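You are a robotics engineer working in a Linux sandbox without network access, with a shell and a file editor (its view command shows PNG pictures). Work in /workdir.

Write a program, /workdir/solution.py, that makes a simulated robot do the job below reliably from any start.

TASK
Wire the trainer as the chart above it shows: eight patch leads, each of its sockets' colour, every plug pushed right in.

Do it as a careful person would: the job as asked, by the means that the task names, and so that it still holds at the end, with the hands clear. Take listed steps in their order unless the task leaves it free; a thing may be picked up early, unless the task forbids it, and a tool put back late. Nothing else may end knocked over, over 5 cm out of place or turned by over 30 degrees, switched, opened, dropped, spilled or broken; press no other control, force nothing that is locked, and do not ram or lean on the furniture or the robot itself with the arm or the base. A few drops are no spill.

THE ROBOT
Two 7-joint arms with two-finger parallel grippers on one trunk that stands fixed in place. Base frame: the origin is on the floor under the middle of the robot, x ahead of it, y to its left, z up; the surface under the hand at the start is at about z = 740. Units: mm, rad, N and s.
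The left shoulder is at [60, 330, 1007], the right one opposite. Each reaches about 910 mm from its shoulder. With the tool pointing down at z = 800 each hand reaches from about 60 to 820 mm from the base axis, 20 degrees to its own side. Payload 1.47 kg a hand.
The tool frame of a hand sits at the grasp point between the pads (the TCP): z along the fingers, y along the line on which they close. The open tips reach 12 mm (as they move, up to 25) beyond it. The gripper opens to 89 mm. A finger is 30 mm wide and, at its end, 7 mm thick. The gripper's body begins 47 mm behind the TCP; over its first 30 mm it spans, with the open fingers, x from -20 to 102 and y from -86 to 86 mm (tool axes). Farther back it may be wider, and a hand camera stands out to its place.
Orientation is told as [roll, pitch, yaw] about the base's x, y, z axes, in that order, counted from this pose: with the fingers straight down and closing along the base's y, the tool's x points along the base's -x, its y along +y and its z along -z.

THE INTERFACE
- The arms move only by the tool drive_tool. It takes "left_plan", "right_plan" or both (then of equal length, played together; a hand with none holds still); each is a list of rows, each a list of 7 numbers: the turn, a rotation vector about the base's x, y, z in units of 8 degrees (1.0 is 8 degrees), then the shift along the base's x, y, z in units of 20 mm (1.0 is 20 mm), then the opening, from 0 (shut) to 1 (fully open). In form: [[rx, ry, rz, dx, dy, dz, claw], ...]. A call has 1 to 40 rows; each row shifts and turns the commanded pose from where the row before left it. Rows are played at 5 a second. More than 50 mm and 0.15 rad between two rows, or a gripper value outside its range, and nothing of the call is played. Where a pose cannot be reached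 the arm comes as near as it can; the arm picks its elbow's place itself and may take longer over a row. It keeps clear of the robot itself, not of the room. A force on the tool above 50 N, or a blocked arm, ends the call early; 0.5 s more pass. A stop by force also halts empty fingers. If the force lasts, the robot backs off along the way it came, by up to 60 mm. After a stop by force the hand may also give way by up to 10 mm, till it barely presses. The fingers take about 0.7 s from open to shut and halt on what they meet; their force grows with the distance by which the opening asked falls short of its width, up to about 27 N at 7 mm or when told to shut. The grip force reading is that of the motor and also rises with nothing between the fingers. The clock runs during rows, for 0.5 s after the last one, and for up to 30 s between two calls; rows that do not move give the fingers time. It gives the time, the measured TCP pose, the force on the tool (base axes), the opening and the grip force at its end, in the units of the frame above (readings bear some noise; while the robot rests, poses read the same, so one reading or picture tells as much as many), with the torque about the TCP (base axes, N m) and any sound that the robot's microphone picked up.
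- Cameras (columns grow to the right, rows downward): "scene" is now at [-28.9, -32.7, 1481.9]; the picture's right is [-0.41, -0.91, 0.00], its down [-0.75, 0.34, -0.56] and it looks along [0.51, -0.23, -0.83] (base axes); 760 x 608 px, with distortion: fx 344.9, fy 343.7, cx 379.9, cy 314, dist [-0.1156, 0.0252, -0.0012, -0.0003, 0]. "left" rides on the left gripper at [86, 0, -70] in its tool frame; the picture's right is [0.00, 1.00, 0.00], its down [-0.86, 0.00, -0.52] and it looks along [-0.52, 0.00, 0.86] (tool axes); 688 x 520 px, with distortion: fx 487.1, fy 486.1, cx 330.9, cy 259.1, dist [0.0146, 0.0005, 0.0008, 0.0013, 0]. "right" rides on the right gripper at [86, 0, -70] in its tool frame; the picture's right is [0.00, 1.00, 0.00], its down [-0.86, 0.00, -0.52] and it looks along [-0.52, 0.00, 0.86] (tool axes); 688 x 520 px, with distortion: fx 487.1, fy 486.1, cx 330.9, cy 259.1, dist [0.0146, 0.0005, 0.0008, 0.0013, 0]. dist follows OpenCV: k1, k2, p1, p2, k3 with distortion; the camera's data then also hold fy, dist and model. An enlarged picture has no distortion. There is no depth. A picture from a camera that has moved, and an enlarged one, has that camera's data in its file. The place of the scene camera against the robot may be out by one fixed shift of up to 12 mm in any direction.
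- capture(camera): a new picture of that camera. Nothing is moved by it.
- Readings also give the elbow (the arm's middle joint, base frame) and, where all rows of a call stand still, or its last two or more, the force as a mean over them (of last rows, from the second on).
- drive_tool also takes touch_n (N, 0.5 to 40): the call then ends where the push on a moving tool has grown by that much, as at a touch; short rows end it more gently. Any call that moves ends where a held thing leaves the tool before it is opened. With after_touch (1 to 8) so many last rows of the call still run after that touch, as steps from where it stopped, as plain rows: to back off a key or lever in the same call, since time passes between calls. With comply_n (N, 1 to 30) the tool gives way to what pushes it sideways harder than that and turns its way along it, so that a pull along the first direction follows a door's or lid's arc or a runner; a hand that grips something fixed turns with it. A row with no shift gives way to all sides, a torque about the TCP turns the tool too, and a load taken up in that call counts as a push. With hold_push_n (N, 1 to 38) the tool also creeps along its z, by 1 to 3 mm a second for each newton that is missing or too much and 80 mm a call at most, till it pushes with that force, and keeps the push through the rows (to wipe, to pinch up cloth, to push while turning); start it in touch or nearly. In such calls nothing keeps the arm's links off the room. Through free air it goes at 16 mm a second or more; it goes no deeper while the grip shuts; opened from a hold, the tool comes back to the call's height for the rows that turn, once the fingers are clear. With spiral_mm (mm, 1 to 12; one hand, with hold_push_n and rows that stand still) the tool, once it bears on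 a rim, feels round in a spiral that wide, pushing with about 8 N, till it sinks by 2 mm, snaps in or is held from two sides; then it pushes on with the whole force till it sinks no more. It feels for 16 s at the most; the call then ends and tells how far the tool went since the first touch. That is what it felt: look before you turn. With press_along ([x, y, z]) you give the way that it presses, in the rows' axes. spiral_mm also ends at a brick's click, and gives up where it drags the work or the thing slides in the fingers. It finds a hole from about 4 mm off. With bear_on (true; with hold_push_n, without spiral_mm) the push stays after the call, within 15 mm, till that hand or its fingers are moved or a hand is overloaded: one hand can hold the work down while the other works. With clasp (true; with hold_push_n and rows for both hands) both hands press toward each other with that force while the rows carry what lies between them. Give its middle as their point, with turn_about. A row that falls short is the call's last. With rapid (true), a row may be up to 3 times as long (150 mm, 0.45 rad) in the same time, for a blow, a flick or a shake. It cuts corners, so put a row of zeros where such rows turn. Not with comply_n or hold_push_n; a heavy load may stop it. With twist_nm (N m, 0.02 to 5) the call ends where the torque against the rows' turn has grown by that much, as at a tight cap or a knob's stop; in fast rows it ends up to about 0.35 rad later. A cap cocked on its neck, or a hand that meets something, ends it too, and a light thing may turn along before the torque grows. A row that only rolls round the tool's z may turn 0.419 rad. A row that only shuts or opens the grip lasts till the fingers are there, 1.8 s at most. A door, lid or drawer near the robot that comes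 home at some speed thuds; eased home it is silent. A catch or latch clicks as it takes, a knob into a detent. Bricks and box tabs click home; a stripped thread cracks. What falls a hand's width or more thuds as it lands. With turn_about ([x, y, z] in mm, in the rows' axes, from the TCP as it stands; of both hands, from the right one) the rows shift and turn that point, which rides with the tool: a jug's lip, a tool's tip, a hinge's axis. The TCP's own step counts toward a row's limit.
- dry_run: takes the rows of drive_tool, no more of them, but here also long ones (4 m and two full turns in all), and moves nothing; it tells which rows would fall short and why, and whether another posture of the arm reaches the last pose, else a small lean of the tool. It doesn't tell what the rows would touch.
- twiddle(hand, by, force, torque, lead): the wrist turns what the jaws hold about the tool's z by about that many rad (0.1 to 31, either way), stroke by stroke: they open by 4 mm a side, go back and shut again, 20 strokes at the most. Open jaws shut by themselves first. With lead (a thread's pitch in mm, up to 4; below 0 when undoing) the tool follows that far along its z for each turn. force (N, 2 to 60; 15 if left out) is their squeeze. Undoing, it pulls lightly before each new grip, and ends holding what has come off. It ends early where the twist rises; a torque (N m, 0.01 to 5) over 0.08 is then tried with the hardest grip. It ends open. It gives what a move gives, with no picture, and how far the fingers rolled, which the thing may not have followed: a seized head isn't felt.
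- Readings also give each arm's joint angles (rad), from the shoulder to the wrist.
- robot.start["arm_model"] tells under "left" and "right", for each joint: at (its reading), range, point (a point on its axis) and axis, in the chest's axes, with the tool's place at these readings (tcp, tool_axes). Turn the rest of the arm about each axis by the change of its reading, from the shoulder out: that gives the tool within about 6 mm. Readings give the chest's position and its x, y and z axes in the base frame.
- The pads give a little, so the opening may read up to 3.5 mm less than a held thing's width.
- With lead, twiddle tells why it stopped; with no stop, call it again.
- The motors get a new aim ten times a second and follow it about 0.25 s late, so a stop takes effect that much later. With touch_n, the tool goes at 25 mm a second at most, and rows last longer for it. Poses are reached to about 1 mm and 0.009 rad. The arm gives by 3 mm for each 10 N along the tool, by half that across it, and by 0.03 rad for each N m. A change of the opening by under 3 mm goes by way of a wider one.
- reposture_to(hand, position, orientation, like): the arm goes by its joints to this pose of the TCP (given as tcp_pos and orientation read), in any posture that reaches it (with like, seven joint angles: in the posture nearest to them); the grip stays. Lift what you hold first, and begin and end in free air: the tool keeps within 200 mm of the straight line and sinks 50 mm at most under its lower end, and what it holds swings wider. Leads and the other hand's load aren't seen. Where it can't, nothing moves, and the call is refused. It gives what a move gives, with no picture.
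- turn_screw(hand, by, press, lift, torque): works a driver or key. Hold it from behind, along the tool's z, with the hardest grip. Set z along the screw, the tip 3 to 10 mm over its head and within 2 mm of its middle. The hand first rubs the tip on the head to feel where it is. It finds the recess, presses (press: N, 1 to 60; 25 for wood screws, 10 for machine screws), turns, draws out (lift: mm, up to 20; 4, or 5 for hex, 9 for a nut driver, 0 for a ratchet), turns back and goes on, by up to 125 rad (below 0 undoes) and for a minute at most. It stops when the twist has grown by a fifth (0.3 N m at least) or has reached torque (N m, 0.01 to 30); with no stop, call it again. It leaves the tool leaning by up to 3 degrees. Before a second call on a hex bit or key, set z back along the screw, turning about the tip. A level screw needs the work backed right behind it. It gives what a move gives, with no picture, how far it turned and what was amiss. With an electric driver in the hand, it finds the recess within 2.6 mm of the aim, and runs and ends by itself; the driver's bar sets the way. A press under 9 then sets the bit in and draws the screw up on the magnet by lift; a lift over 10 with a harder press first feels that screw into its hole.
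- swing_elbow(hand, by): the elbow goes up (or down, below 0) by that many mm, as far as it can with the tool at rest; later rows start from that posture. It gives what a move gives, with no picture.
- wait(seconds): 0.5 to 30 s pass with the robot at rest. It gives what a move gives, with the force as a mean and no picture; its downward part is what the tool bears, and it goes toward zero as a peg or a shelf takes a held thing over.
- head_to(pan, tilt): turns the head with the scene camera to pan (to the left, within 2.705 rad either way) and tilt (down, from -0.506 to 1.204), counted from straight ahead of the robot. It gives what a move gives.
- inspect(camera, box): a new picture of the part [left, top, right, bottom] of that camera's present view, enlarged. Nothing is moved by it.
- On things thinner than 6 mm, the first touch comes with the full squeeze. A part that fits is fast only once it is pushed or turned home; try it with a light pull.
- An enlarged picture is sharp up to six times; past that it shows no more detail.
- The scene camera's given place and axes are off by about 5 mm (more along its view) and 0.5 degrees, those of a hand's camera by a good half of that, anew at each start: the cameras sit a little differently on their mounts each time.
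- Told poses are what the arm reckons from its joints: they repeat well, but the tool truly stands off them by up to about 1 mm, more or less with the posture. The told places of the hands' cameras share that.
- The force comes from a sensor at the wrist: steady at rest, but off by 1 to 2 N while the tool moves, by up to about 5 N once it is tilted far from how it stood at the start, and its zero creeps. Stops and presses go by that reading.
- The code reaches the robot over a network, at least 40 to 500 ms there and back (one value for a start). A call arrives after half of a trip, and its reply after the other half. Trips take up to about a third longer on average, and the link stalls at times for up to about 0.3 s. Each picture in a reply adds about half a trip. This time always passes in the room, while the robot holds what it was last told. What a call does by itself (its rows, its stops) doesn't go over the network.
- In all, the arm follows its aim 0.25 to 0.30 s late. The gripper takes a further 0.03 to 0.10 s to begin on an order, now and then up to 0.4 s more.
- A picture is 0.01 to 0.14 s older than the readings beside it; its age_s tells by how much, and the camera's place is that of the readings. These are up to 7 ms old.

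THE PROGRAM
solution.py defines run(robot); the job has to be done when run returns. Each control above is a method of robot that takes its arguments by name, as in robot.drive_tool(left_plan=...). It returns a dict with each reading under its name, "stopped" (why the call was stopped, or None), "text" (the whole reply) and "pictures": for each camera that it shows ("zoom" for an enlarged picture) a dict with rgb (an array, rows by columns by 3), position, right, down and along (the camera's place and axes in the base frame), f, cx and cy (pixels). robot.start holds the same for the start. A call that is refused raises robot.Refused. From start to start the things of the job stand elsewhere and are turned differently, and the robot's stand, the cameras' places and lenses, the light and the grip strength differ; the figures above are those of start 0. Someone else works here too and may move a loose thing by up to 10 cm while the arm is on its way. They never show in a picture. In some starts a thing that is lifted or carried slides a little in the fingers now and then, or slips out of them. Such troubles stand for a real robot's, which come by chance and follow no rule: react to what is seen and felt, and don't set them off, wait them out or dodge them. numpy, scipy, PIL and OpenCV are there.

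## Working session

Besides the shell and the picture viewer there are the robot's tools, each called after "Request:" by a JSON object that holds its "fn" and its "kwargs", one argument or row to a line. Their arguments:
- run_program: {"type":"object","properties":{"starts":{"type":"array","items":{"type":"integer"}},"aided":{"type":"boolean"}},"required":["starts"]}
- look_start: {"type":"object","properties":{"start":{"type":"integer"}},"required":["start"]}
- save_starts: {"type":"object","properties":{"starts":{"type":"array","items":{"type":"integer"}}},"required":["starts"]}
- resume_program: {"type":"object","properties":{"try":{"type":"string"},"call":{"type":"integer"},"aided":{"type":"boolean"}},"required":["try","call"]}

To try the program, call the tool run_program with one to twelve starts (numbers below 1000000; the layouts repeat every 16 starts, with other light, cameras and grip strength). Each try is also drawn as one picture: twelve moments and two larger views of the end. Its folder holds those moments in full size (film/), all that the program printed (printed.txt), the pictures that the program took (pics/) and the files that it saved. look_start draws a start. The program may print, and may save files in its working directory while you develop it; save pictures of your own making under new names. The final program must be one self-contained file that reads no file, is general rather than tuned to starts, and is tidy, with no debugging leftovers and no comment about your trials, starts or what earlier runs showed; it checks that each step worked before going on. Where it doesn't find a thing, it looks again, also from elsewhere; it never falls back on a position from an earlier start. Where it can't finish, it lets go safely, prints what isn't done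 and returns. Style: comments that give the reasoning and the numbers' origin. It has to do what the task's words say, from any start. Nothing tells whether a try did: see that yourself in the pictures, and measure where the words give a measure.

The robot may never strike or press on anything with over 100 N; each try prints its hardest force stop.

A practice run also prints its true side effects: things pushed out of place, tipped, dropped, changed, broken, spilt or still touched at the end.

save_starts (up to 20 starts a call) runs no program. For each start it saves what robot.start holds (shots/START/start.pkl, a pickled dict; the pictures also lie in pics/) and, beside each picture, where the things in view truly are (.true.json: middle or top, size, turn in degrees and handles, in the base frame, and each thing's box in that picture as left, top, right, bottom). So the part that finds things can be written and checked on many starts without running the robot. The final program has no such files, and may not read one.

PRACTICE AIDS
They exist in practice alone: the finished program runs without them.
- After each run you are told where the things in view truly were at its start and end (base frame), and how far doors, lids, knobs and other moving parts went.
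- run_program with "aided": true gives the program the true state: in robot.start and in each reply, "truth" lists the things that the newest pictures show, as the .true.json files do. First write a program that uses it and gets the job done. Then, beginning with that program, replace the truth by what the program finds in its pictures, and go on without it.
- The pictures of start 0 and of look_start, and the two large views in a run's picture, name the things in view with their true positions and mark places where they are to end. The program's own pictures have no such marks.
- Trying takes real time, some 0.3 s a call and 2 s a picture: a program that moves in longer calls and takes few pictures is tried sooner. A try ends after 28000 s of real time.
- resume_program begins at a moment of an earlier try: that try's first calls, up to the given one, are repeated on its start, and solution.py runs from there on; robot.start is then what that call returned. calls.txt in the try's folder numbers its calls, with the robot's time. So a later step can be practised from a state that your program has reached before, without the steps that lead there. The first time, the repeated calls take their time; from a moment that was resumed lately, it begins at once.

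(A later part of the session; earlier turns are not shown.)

```bash
cd /workdir && cat src/50_rig.py
```

```text
class Setback(Exception):
    """A step didn't work. The job then gets clear, looks again and goes on from what it finds."""


class Plan:
    """Ways for an arm through a line of poses: the postures in which they begin and end, and the
    cost of the worst posture on each. `pose` is the last pose, `cost` that of the best way."""

    def __init__(self, hand, first, last, costs, pose):
        self.hand, self.first, self.last, self.costs, self.pose = hand, first, last, costs, pose
        self.cost = costs.min(initial=np.inf)

    @classmethod
    def none(cls, hand):
        return cls(hand, np.zeros((0, 7)), np.zeros((0, 7)), np.zeros(0), None)


class Rig:
    """The robot's controls, in terms of poses (position, axes) and postures."""

    def __init__(self, robot):
        self.robot, self.now = robot, dict(robot.start)
        self.arms = {h: Arm(robot.start, h) for h in HANDS}
        self.claw = {h: float(np.clip(self.width(h) / FULL_OPEN, 0, 1)) for h in HANDS}
        self.aim = {h: self.pose(h) for h in HANDS}     # the commanded poses, from which rows count
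        self.parked = set()
        self.bench = None
        self.cords = np.zeros((0, 4))       # spheres round the plugged leads, which free travel keeps off
        self.sounds = ""                    # what has been heard since this was last emptied
        self.rng = np.random.default_rng(2)
        self.mounts = {}
        for hand in HANDS:
            picture = self.picture(hand)
            self.mounts[hand] = Mount(picture, self.pose(hand))
            self.mounts[hand].learn(picture, self.width(hand))

    def call(self, name, **args):
        try:
            reply = getattr(self.robot, name)(**args)
        except self.robot.Refused as refusal:
            DEV_log("refused", refusal)  # DEV
            raise Setback("%s was refused: %s" % (name, refusal))
        self.now.update(reply)
        self.sounds += "".join(line for line in reply["text"].splitlines() if line.startswith("heard"))
        DEV_call(self, name, args, reply)  # DEV
        return reply

    def pose(self, hand):
        return (np.array(self.now[hand + "_tcp_pos"], float),
                Rotation.from_euler("xyz", self.now[hand + "_orientation"]).as_matrix() @ TOOL_DOWN)

    def joints(self, hand):
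        return np.array(self.now[hand + "_joint angles"], float)

    def width(self, hand):
        return self.now[hand + "_grip_width"]

    def force(self, hand):
        return np.array(self.now[hand + "_ft_force"], float)

    def picture(self, camera):
        return self.call("capture", camera=camera)["pictures"][camera]

    def look(self, hand):
        picture, mount = self.picture(hand), self.mounts[hand]
        if not mount.known and self.width(hand) > FULL_OPEN - 3:
            mount.learn(picture, self.width(hand))
        return mount.view(picture, self.pose(hand), self.width(hand))

    def zoom(self, box):
        return View(self.call("inspect", camera="scene", box=[int(b) for b in box])["pictures"]["zoom"])

    def drive(self, hand, poses, speed=150.0, opening=None, rest=0, gently=False, **options):
        """Move the tool along straight lines through the poses, at about `speed` mm/s; `gently`, so
        that a hanging lead doesn't swing. Returns False if the move was stopped."""
        if opening is not None:
            self.claw[hand] = float(np.clip(opening / FULL_OPEN, 0, 1))
        path = [self.aim[hand]]
        for goal in poses:
            path += line_of_poses(path[-1], goal, min(speed / 5, 45), min(speed / 1100 + 0.02, 0.14))
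        path = (eased(path) if gently else path) + path[-1:] * rest
        for part in (path[k:k + 41] for k in range(0, len(path) - 1, 40)):
            rows = [[*(Rotation.from_matrix(b[1] @ a[1].T).as_rotvec(degrees=True) / 8).tolist(),
                     *((b[0] - a[0]) / 20).tolist(), self.claw[hand]] for a, b in zip(part, part[1:])]
            reply = self.call("drive_tool", **{hand + "_plan": rows}, **options)
            self.aim[hand] = part[-1]
            if "on the row's line" in reply["text"]:
                # After a touch the commanded pose stays on the way, as far along as the tool got.
                fine = part[:1] + [p for a, b in zip(part, part[1:]) for p in line_of_poses(a, b, 0.2)]
                self.aim[hand] = min(fine, key=lambda p: np.linalg.norm(p[0] - self.pose(hand)[0]))
            elif reply["stopped"] or "now the measured" in reply["text"]:
                self.aim[hand] = self.pose(hand)
            DEV_err(self, hand)  # DEV
            if reply["stopped"]:
                return False
        return True

    def grip(self, hand, opening):
        self.drive(hand, [], opening=opening, rest=1)

    def reposture(self, hand, q):
        """Go to a posture by the joints. False if the robot refuses."""
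        position, axes = self.arms[hand].pose(q)
        try:
            reply = self.call("reposture_to", hand=hand, position=position.tolist(), like=list(map(float, q)),
                              orientation=Rotation.from_matrix(axes @ TOOL_DOWN).as_euler("xyz").tolist())
        except Setback:
            return False
        self.aim[hand] = self.pose(hand) if reply["stopped"] else (position, axes)
        DEV_err(self, hand)  # DEV
        if reply["stopped"]:
            raise Setback("the %s arm was stopped: %s" % (hand, reply["stopped"]))
        return True

    def gaps(self, hand, Q, travelling=False):
        """Clearance of the links and of the hand. A plan for later leaves out an arm that will be
        parked by then, and the cords, between which the fingers have to work."""
        centres, radii = self.arms[OTHER[hand]].bulk(self.joints(OTHER[hand]))
        if travelling:
            centres, radii = np.vstack([centres, self.cords[:, :3]]), np.r_[radii, self.cords[:, 3]]
        return self.arms[hand].clearance(Q, self.bench, (centres, radii) if travelling or OTHER[hand] in self.parked else None)

    def posture_cost(self, hand, Q, hand_gap):
        links, tool = self.gaps(hand, Q)
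        cost = self.arms[hand].strain(Q) + np.clip(40 - links, 0, None) / 15
        return np.where((links > 8) & (tool > hand_gap), cost, np.inf)

    def plan(self, hand, poses, hand_gap=2.0, keep=20):
        """The ways in which an arm can carry its tool along straight lines through the poses."""
        Q = self.arms[hand].postures(poses[0], self.joints(hand))
        costs, chosen = self.posture_cost(hand, Q, hand_gap) if len(Q) else np.zeros(0), []
        for k in np.argsort(costs):
            if np.isfinite(costs[k]) and all(np.abs(Q[k] - Q[j]).max() > 0.3 for j in chosen):
                chosen.append(k)
        chosen = chosen[:keep]
        return self.extend(Plan(hand, Q[chosen], Q[chosen], costs[chosen], poses[0]), poses[1:], hand_gap)

    def extend(self, plan, poses, hand_gap=2.0):
        """The ways of a plan that get on through further poses."""
        for pose in poses:
            if not len(plan.costs):
                break
            steps, good = self.arms[plan.hand].follow(plan.last, line_of_poses(plan.pose, pose, 35, 0.2))
            along = self.posture_cost(plan.hand, steps.reshape(-1, 7), hand_gap).reshape(steps.shape[:2])
            costs = np.maximum(plan.costs, along.max(0))
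            good &= np.isfinite(costs)
            plan = Plan(plan.hand, plan.first[good], steps[-1][good], costs[good], pose)
        return plan

    def can_drive(self, hand, poses):
        """Whether the arm gets through these poses from its present posture."""
        here = self.joints(hand)[None]
        return self.extend(Plan(hand, here, here, np.zeros(1), self.aim[hand]), poses, 0.0).cost < np.inf

    def swivel_costs(self, starts, plan, anchor):
        """What it costs to go from each of some postures to each beginning of a plan by turning all
        joints evenly, with a plug in hand whose cord ends at `anchor`. The tool must keep near the
        straight way and turn little more than it has to, else the cord winds round the fingers."""
        share, shape = np.linspace(0, 1, 9)[:, None], (len(starts), len(plan.first), 9)
        Q = starts[:, None, None] + (plan.first - starts[:, None])[:, :, None] * share
        tcp, axes = (v.reshape(shape + v.shape[1:]) for v in self.arms[plan.hand].chain(Q.reshape(-1, 7))[:2])

        def angles(A, B):
            return np.arccos(np.clip(((A * B).sum((-2, -1)) - 1) / 2, -1, 1))

        held = usual_hold(None)
        stray = np.linalg.norm(tcp - tcp[:, :, :1] * (1 - share) - tcp[:, :, -1:] * share, axis=3).max(2)
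        detour = angles(axes[:, :, 1:], axes[:, :, :-1]).sum(2) - angles(axes[:, :, 0], axes[:, :, -1])
        stretch = np.linalg.norm(tcp + axes @ held.at(PLUG_LEN) - anchor, axis=3).max(2)
        height = self.bench.gap(tcp + axes @ held.at(-PIN_LEN)).min(2)
        costs = (stray / 80) ** 2 + (detour / 0.6) ** 2 + np.clip(stretch - 230, 0, None) / 10 + np.clip(65 - height, 0, None) / 6
        costs[(costs > 12) | (stretch > CORD_LEN - 5) | (axes[..., 2, 2].max(2) > 0.2)] = np.inf
        near = np.isfinite(costs)
        if near.any():
            links, tool = self.gaps(plan.hand, Q[near].reshape(-1, 7))
            costs[near] += np.where(((links > 8) & (tool > 12)).reshape(-1, 9).all(1), 0, np.inf)
        return costs + plan.costs

    def link(self, plan, following, anchor):
        """The ways of a plan from whose end the arm can swivel on into another plan."""
        if max(plan.cost, following.cost) == np.inf:
            return Plan.none(plan.hand)
        costs = np.maximum(plan.costs, self.swivel_costs(plan.last, following, anchor).min(1))
        good = np.isfinite(costs)
        return Plan(plan.hand, plan.first[good], plan.last[good], costs[good], following.pose)

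    def swivel(self, plan, anchor):
        """Turn the hand, with a plug in it, to the beginning of a plan."""
        hand = plan.hand
        for _ in range(4):
            costs = self.swivel_costs(self.joints(hand)[None], plan, anchor)[0]
            goal = plan.first[costs.argmin()]
            DEV_log("swivel", round(costs.min(), 1), round(plan.costs[costs.argmin()], 1), self.joints(hand), goal)  # DEV
            if costs.min() == np.inf:
                break
            if self.leg(hand, goal):
                return
            # Where reposture_to won't go, the tool is driven over the first third of the way.
            if not self.drive(hand, [self.arms[hand].pose(q) for q in np.linspace(self.joints(hand), goal, 10)[1:4]]):
                break
        raise Setback("the %s hand can't be turned with the lead in it" % hand)

    def effort(self, hand, Q):
        """A cost for the way from the present posture: the big joints count most."""
        return np.linalg.norm((Q - self.joints(hand)) * [1, 1, 0.8, 0.8, 0.5, 0.5, 0.35], axis=-1)

    def route(self, hand, goal):
        """Postures to pass on the way to `goal`, each reached by turning all joints evenly.
        None if no way is found."""
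        arm, start = self.arms[hand], self.joints(hand)
        ends = np.array([start, goal])
        end_gaps, end_places = np.array(self.gaps(hand, ends, True)), arm.chain(ends)[0]

        def clear(A, B):
            n = int(np.abs(B - A).max() / 0.12) + 3
            Q = (A + (B - A) * np.linspace(0, 1, n)[:, None, None]).reshape(-1, 7)
            # The links keep 15 mm clear and the hand 35, except near ends that are closer than that.
            away = np.linalg.norm(arm.chain(Q)[0][:, None] - end_places, axis=2)
            needed = np.minimum([[15], [35]], (end_gaps[:, None] - 3 + np.maximum(away - 30, 0) / 6).min(2))
            return (np.array(self.gaps(hand, Q, True)) > needed).all(0).reshape(n, -1).all(0)

        if clear(start[None], goal[None])[0]:
            return [goal]
        for spread in (0.2, 0.35, 0.6, 0.6, 1.0, 1.0):
            # Postures strewn about the straight way; one, or two in turn, are tried as a detour.
            share = self.rng.uniform(0.1, 0.9, (400, 1))
            via = np.clip(start + (goal - start) * share + self.rng.normal(size=(400, 7)) * spread,
                          arm.limits[:, 0] + 0.15, arm.limits[:, 1] - 0.15)
            via = via[clear(via, via)]
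            via = via[np.argsort(np.linalg.norm(via - start, axis=1) + np.linalg.norm(via - goal, axis=1))[:60]]
            if not len(via):
                continue
            first, last = clear(start[None], via), clear(via, goal[None])
            if (first & last).any():
                return [via[(first & last).argmax()], goal]
            pairs = np.array([(a, b) for a in via[first][:10] for b in via[last][:10]])
            if len(pairs):
                linked = clear(pairs[:, 0], pairs[:, 1])
                if linked.any():
                    return [*pairs[linked.argmax()], goal]
        return None

    def travel(self, hand, goals, costs):
        """Go through free air to the best of these postures that has a way to it. False if none has."""
        for k in np.argsort(costs + 0.7 * self.effort(hand, goals))[:4]:
            stops = self.route(hand, goals[k])
            if stops is not None and all(self.leg(hand, q) for q in stops):
                return True
        return False

    def leg(self, hand, q, splits=2):
        """reposture_to strays from an even turn of the joints where that takes the tool 200 mm
        off the straight line or 50 mm under it, so such a leg is halved."""
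        start = self.joints(hand)
        if np.abs(q - start).max() < 0.02:
            return True
        path = self.arms[hand].chain(np.linspace(start, q, 11))[0]
        stray = np.linalg.norm(path - np.linspace(path[0], path[-1], 11), axis=1).max()
        if stray < 170 and path[:, 2].min() > path[[0, -1], 2].min() - 40 and self.reposture(hand, q):
            return np.abs(self.joints(hand) - q).max() < 0.6
        return splits > 0 and self.leg(hand, (self.joints(hand) + q) / 2, splits - 1) and self.leg(hand, q, splits - 1)

    def reach(self, hand, options):
        """Travel to the best of [(pose, cost)] in free air."""
        goals, costs = np.zeros((0, 7)), np.zeros(0)
        for pose, extra in sorted(options, key=lambda o: o[1]):
            if len(goals) and (costs + 0.7 * self.effort(hand, goals)).min() < extra + 0.7:
                break
            plan = self.plan(hand, [pose], 30, keep=5)
            if len(plan.costs):
                clear = np.minimum(*self.gaps(hand, plan.first, True)) > 8
                goals, costs = np.vstack([goals, plan.first[clear]]), np.r_[costs, plan.costs[clear] + extra]
        return self.travel(hand, goals, costs)

    def look_at(self, hand, target, distance, tilts=(15, 30, 45), swing=20):
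        """A picture of a point from above, tilted toward the wall by one of `tilts`, or None."""
        mount, options = self.mounts[hand], []
        for tilt, turned in itertools.product(tilts, (0, -swing, swing, -2 * swing, 2 * swing)):
            way = turn(UP, turned) @ self.bench.way([1, 0, 0])
            along = np.sin(np.radians(tilt)) * way - np.cos(np.radians(tilt)) * UP
            right = np.cross(UP, way)
            axes = np.column_stack([right, np.cross(along, right), along]) @ mount.axes.T
            options.append(((target - along * distance - axes @ mount.eye, axes),
                            abs(tilt - tilts[0]) / 20 + abs(turned) / 25))
        return self.look(hand) if self.reach(hand, options) else None
```

```bash
cd /workdir && cat src/55_plans.py
```

```text
# The fingers meet a plug at 60 degrees: steeper, the gripper would touch the trainer's face when
# the plug is in; flatter, the camera would touch the bench when it is picked up.
SLANT = 60.0
GRIP_BEHIND = 19.0      # the fingertip's middle behind the plug's face: 6 mm spare at the socket
OPEN, NARROW = 26.0, 18.5       # openings that fit between a lead's two plugs, and beside another lead
RELEASE = 17.0          # the opening that fits between sockets
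HANG = 287.0            # how far a plug is lifted when the lead's other pin leaves the bench
ARC = 26.0              # the cord arcs out of a level plug, and hangs this far behind its tail
READY = 150.0           # the height at which the hand has room to swivel over the bench
HEADINGS = (45, 0, 90)  # of a held plug as its lead is laid, in degrees from the wall
PATIENCE = 12           # setbacks after which a lead is given up
DRAG = 70.0             # a plug dragged by a little more than its length lies in line with the pull

# How the fingers take a lying plug: at what angle to its pin, how far turned about the upright
# (180: with the camera over the pin), how far behind its face, and how wide open.
Grip = namedtuple("Grip", "slant twist behind opening", defaults=(SLANT, 0, GRIP_BEHIND, OPEN))
USUAL = Grip()


def skew(grip):
    """By how much the closing fingers turn the plug, as they bring it square to themselves."""
    return (grip.twist + 90) % 180 - 90


def squared(grip):
    return grip._replace(twist=grip.twist - skew(grip))


def grasp_pose(plug, bench, grip=USUAL):
    """The tool's pose round a lying plug, with the lowest corner of its pads on the bench."""
    axes = turn(UP, grip.twist) @ hold_frame(plug.pin * [1, 1, 0], UP, grip.slant)
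    tip = plug.at(grip.behind)
    tip[2] = bench.origin[2] + PAD_CORNER[0] * abs(axes[2, 0])
    return tip - PAD_CORNER[2] * axes[:, 2], axes


def bite(grip):
    """The length of a plug's body that the pads get between them. Leaning, they reach down to its
    middle only near their lowest corner."""
    lean = np.cos(np.radians(grip.slant))
    toward = np.array([max(-15, 15 - BODY_R / max(abs(lean), 0.01)), 15])
    ends = grip.behind + toward * np.copysign(1, lean) * np.cos(np.radians(grip.twist))
    return np.ptp(np.clip(ends, 0, BODY_LEN + 3))


def crowding(plug, grip=USUAL):
    """The square mm of cords, and of other plugs, where the fingers come down and close."""
    if plug.around is None:
        return 0.0, 0.0
    lean, half = np.cos(np.radians(grip.slant)), int(grip.opening / 2 + 8.5)      # a finger is 7 mm thick
    # Counted toward the pads' lowest corner, beyond which a leaning finger overhangs the bench.
    toward, aside = np.meshgrid(np.arange(-15, 16 + 12 * abs(lean)), np.arange(-half, half + 1.0))
    behind = toward * np.copysign(1, lean)
    c, s = np.cos(np.radians(grip.twist)), np.sin(np.radians(grip.twist))
    cells = tuple(np.rint([grip.behind + c * behind + s * aside, c * aside - s * behind]).astype(int) + AROUND)
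    # Away from that corner the fingers slope up over a cord that lies flat.
    weight = np.where((15 - toward) * abs(lean) < 5, 1.0, 0.4)
    return float((plug.around[0][cells] * weight).sum()), float(plug.around[1][cells].sum())


def hover_pose(grasp):
    """From here the camera sees the plug ahead of the fingertips."""
    return grasp[0] + 16 * UP - 80 * grasp[1][:, 2], grasp[1]


def shifted(pose, shift):
    return pose[0] + shift, pose[1]


def hanging_pose(bench, below, pin, height):
    """The tool's pose that holds a plug level along `pin`, with its cord hanging over a point."""
    return shifted(grasp_pose(Plug(None, below + (ARC + PLUG_LEN) * pin, pin), bench), height * UP)


def laying_poses(bench, free, pin):
    """With the held plug along `pin`: lower the hanging one and drag it till it lies as `free`.
    Held 180 mm high, the cord is just taut 145 mm from the lying plug's tail."""
    touch = free.at(-PIN_LEN - DRAG)
    return [hanging_pose(bench, touch, pin, HANG + 30), hanging_pose(bench, touch, pin, HANG - 10),
            hanging_pose(bench, free.at(PLUG_LEN + 145), pin, 180)]


def lead_line(bench, socket, free):
    """About where a lead with one plug in lies: straight out from its socket, then round to the free plug."""
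    root, tail = bench.point([-105, SOCKETS[socket, 1], 0]), free.at(PLUG_LEN)
    corner = bench.point([bench.local(tail)[0] - 10, SOCKETS[socket, 1], 0])
    t = np.linspace(0, 1, 24)[:, None]
    return np.vstack([(1 - t) ** 2 * root + 2 * t * (1 - t) * corner + t ** 2 * tail, free.at(np.arange(34, -16, -8))])


def nearest(points, others):
    """For each point, the distance to the nearest of the others."""
    return np.linalg.norm(points[:, None] - others, axis=2).min(1, initial=np.inf)


def as_held(plug, pose):
    """A plug in the axes of the tool."""
    return Plug(plug.colour, (plug.face - pose[0]) @ pose[1], plug.pin @ pose[1])


def usual_hold(colour, grip=USUAL):
    """The plug in the tool's axes after a grip. The hand's camera shows it 1.4 mm nearer to the
    fingertips than its measures alone would put it."""
    plug = Plug(colour, (BODY_R - 1.4) * UP, [1, 0, 0])
    return as_held(plug, grasp_pose(plug, Bench(np.zeros(3), 0), squared(grip)))


def slant_of(held):
    return np.degrees(np.arctan2(-held.pin[0], held.pin[2]))


def pin_pose(held, tip, pin, back):
    """The tool's pose that puts the held plug's pin tip at a point, pointing along `pin`."""
    axes = hold_frame(pin, back, slant_of(held))
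    return tip - axes @ held.at(-PIN_LEN), axes


class WayIn:
    """How a hand comes to a socket: it leans over the face toward `back`, which is
    `azimuth` degrees from up the slope toward the left."""

    def __init__(self, bench, hand, socket, azimuth):
        self.bench, self.hand, self.socket, self.azimuth = bench, hand, socket, azimuth
        self.hole, self.out = bench.point(SOCKETS[socket]), bench.way(FACE_N)
        self.back = bench.way(turn(FACE_N, azimuth) @ FACE_UP)
        self.aside = np.cross(self.out, self.back)
        self.plan, self.cost = None, 0.0        # the arm's plan, from the entry in and out again

    def pose(self, held, out, back=0.0, aside=0.0):
        """The tool's pose with the pin's tip so many mm from the socket's mouth."""
        return pin_pose(held, self.hole + out * self.out + back * self.back + aside * self.aside,
                        -self.out, self.back)

    def standoff(self, held, aside=0.0):
        """Here the camera sees the socket past the plug, and bare face behind the plug."""
        return self.pose(held, 25, 42, aside + (0 if self.socket < 8 else -8 * np.sign(self.azimuth)))

    def entry(self):
        """Where the way in begins: above the plugs that are in, and the arcs of their cords."""
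        held = usual_hold(None)
        position, axes = self.standoff(held)
        height = self.bench.local(position + axes @ held.at(-PIN_LEN))[2]
        return position + self.bench.way([-40, 0, (192 if self.socket < 8 else 130) - height]), axes

    def ready(self, plug):
        """Before the hand swivels to the entry, it holds its plug level in front of the trainer,
        between the socket and a lying plug."""
        x, y, _ = self.bench.local(plug.at(PLUG_LEN))
        return self.bench.point([min(x, -150), (2 * SOCKETS[self.socket, 1] + y) / 3, 0])

    def way_out(self, pose):
        """Back along the fingers to where the plug can be seen, then clear of the cords."""
        seen = shifted(pose, -55 * pose[1][:, 2])
        return [seen, shifted(seen, 35 * self.back + 35 * self.out + 45 * UP)]

    def in_and_out(self, held):
        seated = self.pose(held, -PIN_LEN)
        return [self.standoff(held), seated, *self.way_out(seated)]

    def room(self, plugged):
        """How far the opening fingers stay from the plugs in other sockets."""
        if not plugged:
            return np.inf
        heights = np.arange(0, PLUG_LEN + 1, 3.0)
        position, axes = self.pose(usual_hold(None), -PIN_LEN)
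        x, y, z = ((self.bench.point(SOCKETS[list(plugged), None] + heights[:, None] * FACE_N) - position) @ axes).T
        # Half the gripper's width along the tool, from pictures: pad, finger, its joint, knuckles.
        half = RELEASE / 2 + np.interp(z, [-47, -30, -20, -16, 7, 9], [42, 20, 20, 13.5, 13.5, 7])
        gaps = np.array([np.abs(x) - np.where(z > -47, 15, 20), np.abs(y) - half, z - PAD_CORNER[2]])
        radius = np.interp(heights, [BODY_LEN, PLUG_LEN], [BODY_R, TAIL_R])[:, None]
        return (np.linalg.norm(np.maximum(gaps, 0), axis=0) - radius).min()


class Litter:
    """What the newest pictures showed lying on the bench: a map for each colour, and the plugs."""

    CELL = 2.0

    def __init__(self):
        self.corner = np.array([BENCH_FRONT - 30, -660.0])
        x, y = np.meshgrid(np.arange(self.corner[0], BENCH_BACK, self.CELL),
                           np.arange(self.corner[1], -self.corner[1], self.CELL), indexing="ij")
        self.cells = np.stack([x, y, np.full_like(x, 3.0)], -1)
        self.maps = {colour: np.zeros(x.shape, bool) for colour in COLOURS}
        self.plugs = []

    def note(self, view, bench, plugged):
        """Take in a picture. Returns the plugs that it shows."""
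        free = 1 - hidden_mask(view, bench, plugged)
        free[[0, -1]] = free[:, [0, -1]] = 0
        plane = bench.point(self.cells)
        seen = (view.sample(free, plane) > 0) & (np.linalg.norm(plane - view.eye, axis=2) < 700)
        for colour, chance in view.colours().items():
            self.maps[colour][seen] = view.sample(chance, plane)[seen] > 0.25
        found = lying_plugs(view, bench, plugged)
        for plug in found:
            plug.around = surroundings(view, plug, found)
        self.plugs = found + [p for p in self.plugs
                              if not seen[self.index(bench, p.at(np.array([-5, 20, 45])))].all()
                              and all(np.linalg.norm(p.at(15) - q.at(15)) > 12 for q in found)]
        return found

    def index(self, bench, points):
        k = np.rint((bench.local(points)[..., :2] - self.corner) / self.CELL).astype(int)
        return tuple(np.moveaxis(np.clip(k, 0, np.array(self.cells.shape[:2]) - 1), -1, 0))

    def joined(self, bench, plug):
        """The cells that its colour runs on to from a plug, and the other plugs there, nearest first."""
        # Grown by a cell or two, a cord is still in one piece where another one crosses it.
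        parts = ndimage.label(ndimage.binary_dilation(self.maps[plug.colour], iterations=2))[0]
        mine = np.isin(parts, parts[self.index(bench, plug.at(np.arange(5, 40, 5)))]) & (parts > 0)
        others = [p for p in self.plugs if p.colour == plug.colour and mine[self.index(bench, p.at(15))]
                  and np.linalg.norm(p.at(15) - plug.at(15)) > 12]
        return mine, sorted(others, key=lambda p: np.linalg.norm(p.face - plug.face))

    def without(self, bench, plug, mates=1):
        """The litter as it will be once a plug's lead is lifted, with `mates` more plugs on the bench."""
        (cells, others), rest = self.joined(bench, plug), copy.copy(self)
        # More plugs than that mean that another lead touches this one, and can't be told from it.
        if len(others) <= mates:
            rest.maps = {**self.maps, plug.colour: self.maps[plug.colour] & ~cells}
        rest.plugs = [p for p in self.plugs if p not in others[:mates] and not p.matches(plug)]
        return rest

    def add(self, bench, plug):
        """Enter a plug that has been laid down but not yet seen."""
        self.maps[plug.colour][self.index(bench, plug.at(np.arange(-PIN_LEN, 100, self.CELL)))] = True

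    def room(self, colours=COLOURS):
        """For each cell, the distance to the nearest lead."""
        return cv2.distanceTransform(1 - np.any([self.maps[c] for c in colours], axis=0).astype(np.uint8),
                                     cv2.DIST_L2, 3).clip(0, 500) * self.CELL
```

```bash
cd /workdir && sed -n 1,400p src/60_job.py
```

```text
# How a lead is handled on the way to its first socket: the arm's plan, the poses that lift the lead,
# carry it over and lay its free plug down, and that plug as it is to lie.
Laying = namedtuple("Laying", "cost plan lift over lay free")


class Lead:
    """One line of the chart."""

    def __init__(self, upper, lower, colour):
        self.upper, self.lower, self.colour = upper, lower, colour
        # Once finished, it hangs in a loop over these lower sockets, and a plug put in there
        # afterwards would pinch its cord. So it waits for them with one plug on the bench.
        self.span = set(range(min(lower, upper + 8), max(lower, upper + 8) + 1))
        self.free = None        # its plug on the bench, as last seen or as it was laid
        self.setbacks = 0


class Job:
    """Each lead is lifted by one plug, which goes into the lower socket; on the way there its other
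    plug is laid in front of the trainer, from where it is later taken to the upper socket. So one
    hand is enough for a lead, and the two take turns."""

    def __init__(self, robot):
        self.rig = Rig(robot)
        self.litter = Litter()
        self.colours, self.leads = [None] * 16, []
        self.plugged = set()        # sockets that have their plug
        self.begun = []             # leads in the order in which they were laid out
        self.failed = []            # (plug as it lay, grip) of each try to take one that failed
        self.missed = []            # ways into sockets that failed
        self.tried = []             # places to which plugs have been moved
        self.grip, self.held = USUAL, None      # the last grip, and its plug in the tool's axes
        self.near = {}              # hand: the bench frame as its camera last saw it from close by
        self.trouble = None         # the last setback

    @property
    def bench(self):
        return self.rig.bench

    def anchor(self, lead):
        """The socket of a lead that has just one plug in, else None."""
        ends = self.plugged & {lead.upper, lead.lower}
        return ends.pop() if len(ends) == 1 else None

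    def waiting(self, colour=None):
        return [lead for lead in self.begun if self.anchor(lead) is not None and colour in (None, lead.colour)]

    def owned(self, plug):
        return any(plug.matches(lead.free) for lead in self.waiting())

    def set_plugged(self, sockets):
        """A cord arcs out of its plug, and a finished lead's loop stands about 85 mm off the face."""
        self.plugged = sockets
        spheres = [(SOCKETS[s] + 60 * FACE_N, 40) for s in sockets] + [
            ((SOCKETS[lead.upper] + SOCKETS[lead.lower]) / 2 + [-85, 0, 25], 60)
            for lead in self.leads if {lead.upper, lead.lower} <= sockets]
        self.rig.cords = np.array([[*self.bench.point(centre), radius] for centre, radius in spheres]).reshape(-1, 4)

    # ---- finding the trainer and reading the chart ----

    def wide_views(self):
        """Pictures in which to seek the trainer, from more and more places."""
        rig = self.rig
        view = View(rig.robot.start["pictures"]["scene"])
        middle = [*view.size * 0.25, *view.size * 0.75]
        yield view
        yield rig.zoom(middle)
        for hand in HANDS:
            yield rig.look(hand)
        for hand in HANDS:
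            # The hands start high over the bench, and may be what hides it.
            rig.drive(hand, [shifted(rig.pose(hand), [-30, 130 * SIDE[hand], 20])])
            yield rig.look(hand)
        yield rig.zoom(middle)
        for tilt in (0.9, 0.6):
            for pan in (0.0, 0.45, -0.45, 0.9, -0.9):
                rig.call("head_to", pan=pan, tilt=tilt)
                yield rig.zoom(middle)

    def note_colours(self, view, bench):
        self.colours = [new or old for old, new in zip(self.colours, socket_colours(view, bench))]

    def find_bench(self):
        """Find the trainer roughly, then to a millimetre with a hand's camera."""
        rig = self.rig
        rough = next((b for b in (find_trainer(v, BENCH_Z) for v in self.wide_views()) if b), None)
        if rough is None:
            raise Setback("the trainer isn't in sight")
        rig.bench = Bench([*rough.origin[:2], BENCH_Z], rough.yaw)
        first = HANDS[int(rough.origin[1] < 0)]
        for (distance, aside), hand in itertools.product(((420, 30), (470, 70)), (first, OTHER[first])):
            self.begin(hand)
            view = rig.look_at(hand, self.bench.point([-60, aside * SIDE[hand], 50]), distance, (30, 15, 45), 40)
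            bench = view and find_trainer(view, BENCH_Z)
            if bench:
                self.note_colours(view, bench)
                rig.bench = refit_bench(bench, [(view, ring_pixels(view, bench, self.colours))])
                self.litter.note(view, self.bench, ())
                DEV_log("bench", self.bench.origin, np.degrees(self.bench.yaw))  # DEV
                return
        raise Setback("no hand's camera could make out the sockets")

    def scene_view(self, corners):
        """An enlarged picture of these bench-frame points, with the head turned to them."""
        rig, corners = self.rig, self.bench.point(corners)
        way = corners.mean(0) - View(rig.robot.start["pictures"]["scene"]).eye
        rig.call("head_to", pan=float(np.arctan2(way[1], way[0])),
                 tilt=float(min(1.2, np.arctan2(-way[2], np.hypot(*way[:2])))))
        view = View(rig.picture("scene"))
        uv = view.project(corners)
        return rig.zoom([*np.maximum(uv.min(0) - 8, 0), *np.minimum(uv.max(0) + 8, view.size)])

    def learn_chart(self):
        for hand in HANDS:
            self.park(hand)
        corners = [(x, y, z) for x, z in ((BOX_FRONT, 20), (BENCH_BACK, 440)) for y in (-CHART_SIDE, CHART_SIDE)]
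        for hand in (None,) + HANDS:
            if hand is None:
                view = self.scene_view(corners)
                # The scene camera's place is too uncertain to go by the bench frame of the hands.
                bench = find_trainer(view, BENCH_Z) or self.bench
            else:
                self.begin(hand)
                view = self.rig.look_at(hand, self.bench.point(CHART_FOOT + 90 * CHART_UP), 500, (60, 50, 70))
                bench = self.bench
            if view:
                self.note_colours(view, bench)
                self.leads = [Lead(upper, lower, self.colours[lower]) for upper, lower in read_chart(view, bench, self.colours)]
                if self.leads:
                    return
        raise Setback("the chart can't be read")

    # ---- taking turns ----

    def park(self, hand):
        """Put a hand high up at its own side, out of the other one's way and out of the picture."""
        if hand not in self.rig.parked and self.rig.reach(hand, [
                ((self.bench.point([x, y * SIDE[hand], 350]), TOOL_DOWN), (560 - y) / 80 + abs(x + 150) / 150)
                for x in (-60, -150, -260) for y in (560, 490, 420)]):
            self.rig.parked.add(hand)

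    def begin(self, hand):
        self.park(OTHER[hand])
        self.rig.parked.discard(hand)

    def hands(self, y=0.0):
        """The hands, the better one first for work at this y of the bench frame: near the middle
        that which is out, else that of the side."""
        return sorted(HANDS, key=lambda hand: 200 * (hand in self.rig.parked) - y * SIDE[hand])

    def go(self, hand, poses, speed=150.0, **options):
        """Drive through the poses, and make sure that the tool got there."""
        rig = self.rig
        if not rig.drive(hand, poses, speed, **options):
            raise Setback("the %s hand was stopped: %s" % (hand, rig.now["stopped"]))
        position, axes = rig.pose(hand)
        if np.linalg.norm(position - poses[-1][0]) > 6 or angle_between(axes, poses[-1][1]) > 0.06:
            raise Setback("the %s hand fell short of its pose" % hand)

    def holding(self, hand):
        """A plug's 13 mm read as about 12 between the pads."""
        return self.rig.claw[hand] == 0 and self.rig.width(hand) > 9

    def check_hold(self, hand):
        if not self.holding(hand):
            raise Setback("the %s plug slipped out of the fingers" % self.held.colour)

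    # ---- plugs on the bench ----

    def survey(self, spot, distance=440, **options):
        """Look at a part of the bench. Returns the picture and the plugs that lie there."""
        view = None
        for hand in self.hands(spot[1]):
            if view is None:
                self.begin(hand)
                view = self.rig.look_at(hand, self.bench.point([*spot, 0]), distance, **options)
        found = self.litter.note(view, self.bench, self.plugged) if view else []
        DEV_log("survey", np.round(spot), " ".join("%s(%d,%d) %.2f c%d/%d" % (p.colour[0], *self.bench.local(p.face)[:2], p.outline, *crowding(p)) for p in found))  # DEV
        return view, found

    def hand_room(self, pose):
        """How far the gripper's body and camera stay from the plugs that are in, and their cords' first stretch."""
        centres, radii = map(np.array, zip(*Arm.HAND_BALLS[:-2]))
        plugs = self.bench.point(SOCKETS[list(self.plugged), None] + np.outer([20, 40, 60], FACE_N)).reshape(-1, 1, 3)
        return (np.linalg.norm(pose[0] + centres @ pose[1].T - plugs, axis=2) - radii).min(initial=np.inf)

    def failures(self, plug, grip=None):
        """How often it has failed to take a plug as it lies now, by this grip or by any."""
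        return sum(plug.matches(other, 8) and (grip is None or grip[:3] == tried[:3]) for other, tried in self.failed)

    def grips(self, plug, for_socket=True):
        """The grips that have room round a lying plug, as (cost, grip), best first. For a socket it has
        to sit in the fingers as usual. Just to move it any grip will do, and an upright one keeps
        the camera well off the cord."""
        slants, twists, behinds = (([SLANT], (0, -18, 18, -35, 35), [GRIP_BEHIND]) if for_socket else
                                   ((90, 75, 105, 60, 120), (0, -18, 18, -35, 35, 180, 162, 198), (GRIP_BEHIND, 8, -2, 28)))
        found = []
        for slant, twist in itertools.product(slants, twists):
            options = []
            for behind, opening in itertools.product(behinds, (OPEN, NARROW)):
                grip = Grip(slant, twist, behind)
                # Turned by a degree, the 30 mm of a pad need 0.6 mm more room for the plug.
                grip = grip._replace(opening=opening + 0.6 * abs(skew(grip)))
                cords, high = crowding(plug, grip)
                if high < 8 and bite(grip) > 9 and not self.failures(plug, grip):
                    options.append((cords / 12 + (opening < OPEN) / 2 + abs(slant - slants[0]) / 30 + abs(skew(grip)) / 12
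                                    + abs(behind - GRIP_BEHIND) / 25, grip))
            found += sorted(options)[:1]
        return sorted(o for o in found if o[0] < 7 or not for_socket)

    def plan_taking(self, hand, plug, grip, onward=()):
        """A plan from over a lying plug, round it, and on through further poses."""
        grasp = grasp_pose(plug, self.bench, grip)
        if min(self.hand_room(shifted(grasp, height * UP)) for height in (0, 35, 70)) < 12:
            return Plan.none(hand)
        return self.rig.plan(hand, [hover_pose(grasp), grasp, *onward])

    def look_closely(self, hand, plug):
        """A lying plug as seen from just over it. Its own cord may stand up between it and the camera;
        a step to the side then uncovers it."""
        rig, hover, sightings = self.rig, self.rig.aim[hand], []
        for aside in (0, 14, -14):
            if aside:
                self.go(hand, [shifted(hover, aside * hover[1][:, 1] + 10 * UP)], 80)
            view = rig.look(hand)
            sightings += [p for p in lying_plugs(view, self.bench, self.plugged, [plug.colour]) if p.matches(plug)]
            DEV_log("close look", [((p.face - plug.face)[:2].round(1).tolist(), round(p.outline, 2)) for p in sightings])  # DEV
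            if any(p.outline > 0.6 for p in sightings):
                break
        if not sightings and coloured(view, plug, [plug.colour]) < 0.9:
            raise Setback("the %s plug isn't where it was" % plug.colour)
        return max(sightings, key=lambda p: p.outline, default=plug)

    def take(self, plug, grip, plan, cord=False):
        """Pick up a lying plug, or a stretch of cord, till it is clear of the bench."""
        rig, hand = self.rig, plan.hand
        self.begin(hand)
        self.failed.append((plug, grip))
        DEV_log("take", hand, plug.colour, self.bench.local(plug.face), plug.pin, grip, crowding(plug, grip), plan.cost)  # DEV
        if abs(rig.claw[hand] * FULL_OPEN - grip.opening) > 1:
            rig.grip(hand, grip.opening)
        if not rig.travel(hand, plan.first, plan.costs):
            raise Setback("no way to the %s plug" % plug.colour)
        grasp = grasp_pose(plug if cord else self.look_closely(hand, plug), self.bench, grip)
        # Straight down, so that the camera doesn't shove the plug along by its cord.
        # The last stretch, a little more than the height of two plugs, is felt for.
        self.go(hand, [shifted(grasp, 75 * UP), shifted(grasp, 28 * UP)], 110)
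        if rig.drive(hand, [shifted(grasp, 8 * UP)], 25, touch_n=4.0):
            rig.drive(hand, [shifted(grasp, -5 * UP)], 15, touch_n=2.0)
        DEV_log("touch", rig.pose(hand)[0] - grasp[0])  # DEV
        if rig.pose(hand)[0][2] - grasp[0][2] > 5.5:
            raise Setback("the fingers came down on something")
        rig.look(hand)  # DEV
        rig.grip(hand, 0)
        # On a plug's cone they would close further, and on a plug and a cord less far.
        if not (1 < rig.width(hand) < 5.5 if cord else 11.2 < rig.width(hand) < 14):
            rig.grip(hand, grip.opening)
            raise Setback("the fingers didn't close on the %s lead alone" % plug.colour)
        self.grip, self.held = grip, usual_hold(plug.colour, grip)
        self.go(hand, [shifted(grasp, 25 * UP)], 80)
        self.failed.pop()

    def put_down(self, hand, grasp):
        """Lower the held plug from just over this pose, let it go and back off."""
        rig = self.rig
        rig.drive(hand, [shifted(grasp, -3 * UP)], 20, touch_n=2.0)
        rig.grip(hand, min(OPEN, self.grip.opening))
        self.go(hand, [shifted(rig.aim[hand], 60 * UP), hover_pose(grasp)], 120)

    def carry(self, hand, plug, poses):
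        """Carry a plug that has just been taken, and feel for its cord. If that is caught, or plugged
        in after all, the plug is put back. A lead weighs next to nothing, and a socket holds 10 N."""
        rig, start = self.rig, self.rig.aim[hand]
        try:
            self.go(hand, poses, 125, touch_n=6.0)
        except Setback:
            if self.holding(hand):
                self.failed += [(plug, self.grip)] * 2
                height = np.clip(rig.pose(hand)[0][2] - start[0][2] - 30, 0, 150)
                self.go(hand, [shifted(start, height * UP), start], 80)
                self.put_down(hand, shifted(start, -25 * UP))
            raise

    def lanes(self, lead, socket, litter):
        """Where a lead's free plug may be laid while the other is in this socket, as (cost, plug),
        best first: on bare bench in front of the trainer and along it, pointing away from the socket."""
        bench, room, same, options = self.bench, litter.room(), litter.room([lead.colour]), {}
        kin = np.array([other.free.face for other in self.waiting(lead.colour) if other is not lead]).reshape(-1, 3)
        plugs = np.array([p.at(GRIP_BEHIND) for p in litter.plugs]).reshape(-1, 3)
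        # A lead that has to wait lies farthest out, on no other lead, and away from the sockets that it waits for.
        waits = np.sign(sum(lead.lower - s for s in lead.span - self.plugged))
        for x, toward, lean, far in itertools.product((-150, -165, -180, -195), (1, -1), (0, 15), (70, 100, 130, 160)):
            pin = turn(UP, toward * lean) @ [0, toward, 0]
            tail = np.array([x, SOCKETS[socket, 1] + toward * far, BODY_R])
            plug = Plug(lead.colour, bench.point(tail + PLUG_LEN * pin), bench.way(pin))
            body, dragged = (litter.index(bench, plug.at(np.arange(a, b, 8))) for a, b in ((-16, 70), (-PIN_LEN - DRAG, -16)))
            line = lead_line(bench, socket, plug)
            on_others = max(0, 15 - room[litter.index(bench, line)].min()) / 10 + (nearest(plugs, line) < 25).sum()
            cost = (max(0, 42 - room[body].min()) / 5 + max(0, 20 - room[dragged].min()) / 12
                    + max(0, 60 - same[body].min()) / 30 + np.maximum(0, 100 - nearest(kin, plug.face[None])).sum() / 25
                    + max(0, 60 - self.hand_room(grasp_pose(plug, bench))) / 15
                    + max(0, BENCH_FRONT + 50 - (tail + (PLUG_LEN + PIN_LEN + DRAG) * pin)[0]) / 12
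                    # At 205 mm from tail to tail the cord has too little slack to curl up behind the plug.
                    + abs(np.linalg.norm(tail - SOCKETS[socket] - PLUG_LEN * FACE_N) - 205) / 22
                    + ((x + 195) / 40 + 1.6 * on_others + 1.5 * (toward == waits) if waits else abs(x + 175) / 60 + 0.4 * on_others))
            options.setdefault((toward, far, x < -170), []).append((cost, plug))
        # Of lanes that are much the same to the arm, only the best is kept.
        return sorted((min(alike, key=lambda o: o[0]) for alike in options.values()), key=lambda o: o[0])

    def places(self, plug):
        """Where a loose plug may be moved to, as (cost, plug): beside or in front of the trainer,
        clear of other leads and pointing toward the middle."""
        bench, room, found = self.bench, self.litter.room(), []
        for x, y, swing in itertools.product(range(-190, -60, 30), range(-375, 400, 30), (0, -20, 20, -45, 45, -90, 90, 135, -135, 180)):
            place = Plug(plug.colour, bench.point([x, y, BODY_R]), turn(UP, swing) @ plug.pin)
            away = np.linalg.norm(place.face - plug.face)
            if (x < -125 or abs(y) > 230) and 80 < away < 400 and bench.local(place.at(PLUG_LEN))[0] > BENCH_FRONT + 40:
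                clear = room[self.litter.index(bench, place.at(np.arange(-10, 50, 10)))].min()
                found.append((away / 120 + max(0, 40 - clear) / 5 + 2 * (1 + bench.way([0, np.sign(y), 0]) @ place.pin), place))
        return found

    def least_turned(self, places, pin):
        """The places in order for a plug that now points along `pin`. Those that it has been laid at
        before, to no avail, come last."""
        pin = unit(pin * [1, 1, 0])
        return [p for _, p in sorted(places, key=lambda o: o[0] + np.arccos(np.clip(o[1].pin @ pin, -1, 1))
                                     + 3 * sum(o[1].matches(p, 40) for p in self.tried))]

    def move_plug(self, plug, places, usable):
        """Take a plug by any grip that reaches it, and lay it at the best of the places at which
        usable(place) holds. Returns it as it was laid, or None if there is no way."""
        bench, grips = self.bench, self.grips(plug, False) if self.failures(plug) < 5 else []
        takes = [take for hand in self.hands(bench.local(plug.face)[1]) for take in itertools.islice(
            ((hand, grip) for _, grip in grips if self.plan_taking(hand, plug, grip).cost < 7), 4)]
        places = filter(usable, self.least_turned(places, plug.pin)[:24]) if takes else ()
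        for place, (hand, grip) in ((p, t) for p in itertools.islice(places, 4) for t in takes):
            target = grasp_pose(place, bench, squared(grip))
            onward = [shifted(grasp_pose(plug, bench, grip), 60 * UP - 15 * plug.pin), shifted(target, 60 * UP), shifted(target, 16 * UP)]
            plan = self.plan_taking(hand, plug, grip, onward)
            if plan.cost < 7:
                DEV_log("move plug", plug.colour, bench.local(plug.face), "to", bench.local(place.face), place.pin, tuple(grip), plan.cost)  # DEV
                self.tried.append(place)
                self.take(plug, grip, plan)
                self.carry(hand, plug, onward)
                self.put_down(hand, target)
                return place
        return None

    def pull_cord(self, end, near, places):
        """Where a plug can't be gripped or isn't in sight: pinch the cord that runs on from the plug
        `end`, near a point, lift it and lay it along one of the places. Returns that place, or None."""
        rig, bench = self.rig, self.bench
        spot = bench.local(near)[:2]
        view = self.survey(spot, 380)[0]
        stretches = bare_cords(view, bench, self.plugged, end.colour, near) if view else []
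        stretches = [s for s, tied in zip(stretches, tied_to(view, end, stretches)) if tied]
        # Upright fingers pinch best. Leaning ones do it with their corner, 12 mm from their middle.
        pinches = sorted(((k / 2 + abs(slant - 90) / 15 + abs(twist) / 25, stretch.turned(twist + flip, 0),
                           Grip(slant, 0, 12 * np.sign(slant - 90)))
                          for k, stretch in enumerate(stretches[:6]) for slant in (90, 75, 105, 60, 120)
                          for twist in (0, -25, 25, -50, 50) for flip in (0, 180) if slant != 90 or abs(twist) < 50),
                         key=lambda o: o[0])
        for hand, (_, stretch, grip) in itertools.product(self.hands(spot[1]), pinches):
            if self.failures(stretch) or self.plan_taking(hand, stretch, grip).cost > 7:
                continue
            grasp, length = grasp_pose(stretch, bench, grip), min(np.linalg.norm(stretch.face - near) + 30, 150)
            for place in self.least_turned(places, near - stretch.face)[:6]:
                # The plug hangs, touches down with its pin and falls over as the hand draws back.
                onward = [shifted(grasp, (point - stretch.face) * [1, 1, 0] + height * UP) for point, height in (
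                    (stretch.face, 60), (place.at(-PIN_LEN), length + 15), (place.at(length - PIN_LEN), 30))]
                plan = self.plan_taking(hand, stretch, grip, onward)
                if plan.cost < 7:
                    DEV_log("pull cord", end.colour, bench.local(stretch.face), "to", bench.local(place.face), place.pin, tuple(grip), plan.cost)  # DEV
                    self.tried.append(place)
                    self.take(stretch, grip, plan, cord=True)
                    rig.drive(hand, onward, 125, touch_n=4.0)
                    rig.grip(hand, OPEN)
                    return place
        return None

    def set_aside(self, hand, lead):
        """Lay the held plug on the bench, in front of the trainer."""
        rig, bench, anchor = self.rig, self.bench, self.anchor(lead)
        pose = rig.pose(hand)
        x, _, z = bench.local(pose[0])
        clear = [shifted(pose, bench.way(30 * FACE_N)), shifted(pose, bench.way([min(-20, -170 - x), 0, max(20, 180 - z)]))]
        lanes = self.lanes(lead, lead.lower if anchor is None else anchor, self.litter)
        for place in self.least_turned(lanes, pose[1] @ self.held.pin + 2 * pose[1][:, 2]):
            for steeper in (0, 15):
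                target = grasp_pose(place, bench, squared(self.grip)._replace(slant=self.grip.slant + steeper))
                poses = clear + [shifted(target, 80 * UP), shifted(target, 28 * UP)]
                if rig.can_drive(hand, poses):
                    lead.free = place
                    self.go(hand, poses, 100)
                    self.put_down(hand, target)
                    return
        # The hand can't be turned to lay it flat: it lets go as low as it gets.
        lead.free = Plug(lead.colour, clear[-1][0], pose[1] @ self.held.pin)
        self.go(hand, clear, 100)
        rig.drive(hand, [shifted(clear[-1], -bench.local(clear[-1][0])[2] * UP)], 25, touch_n=3.0)
```

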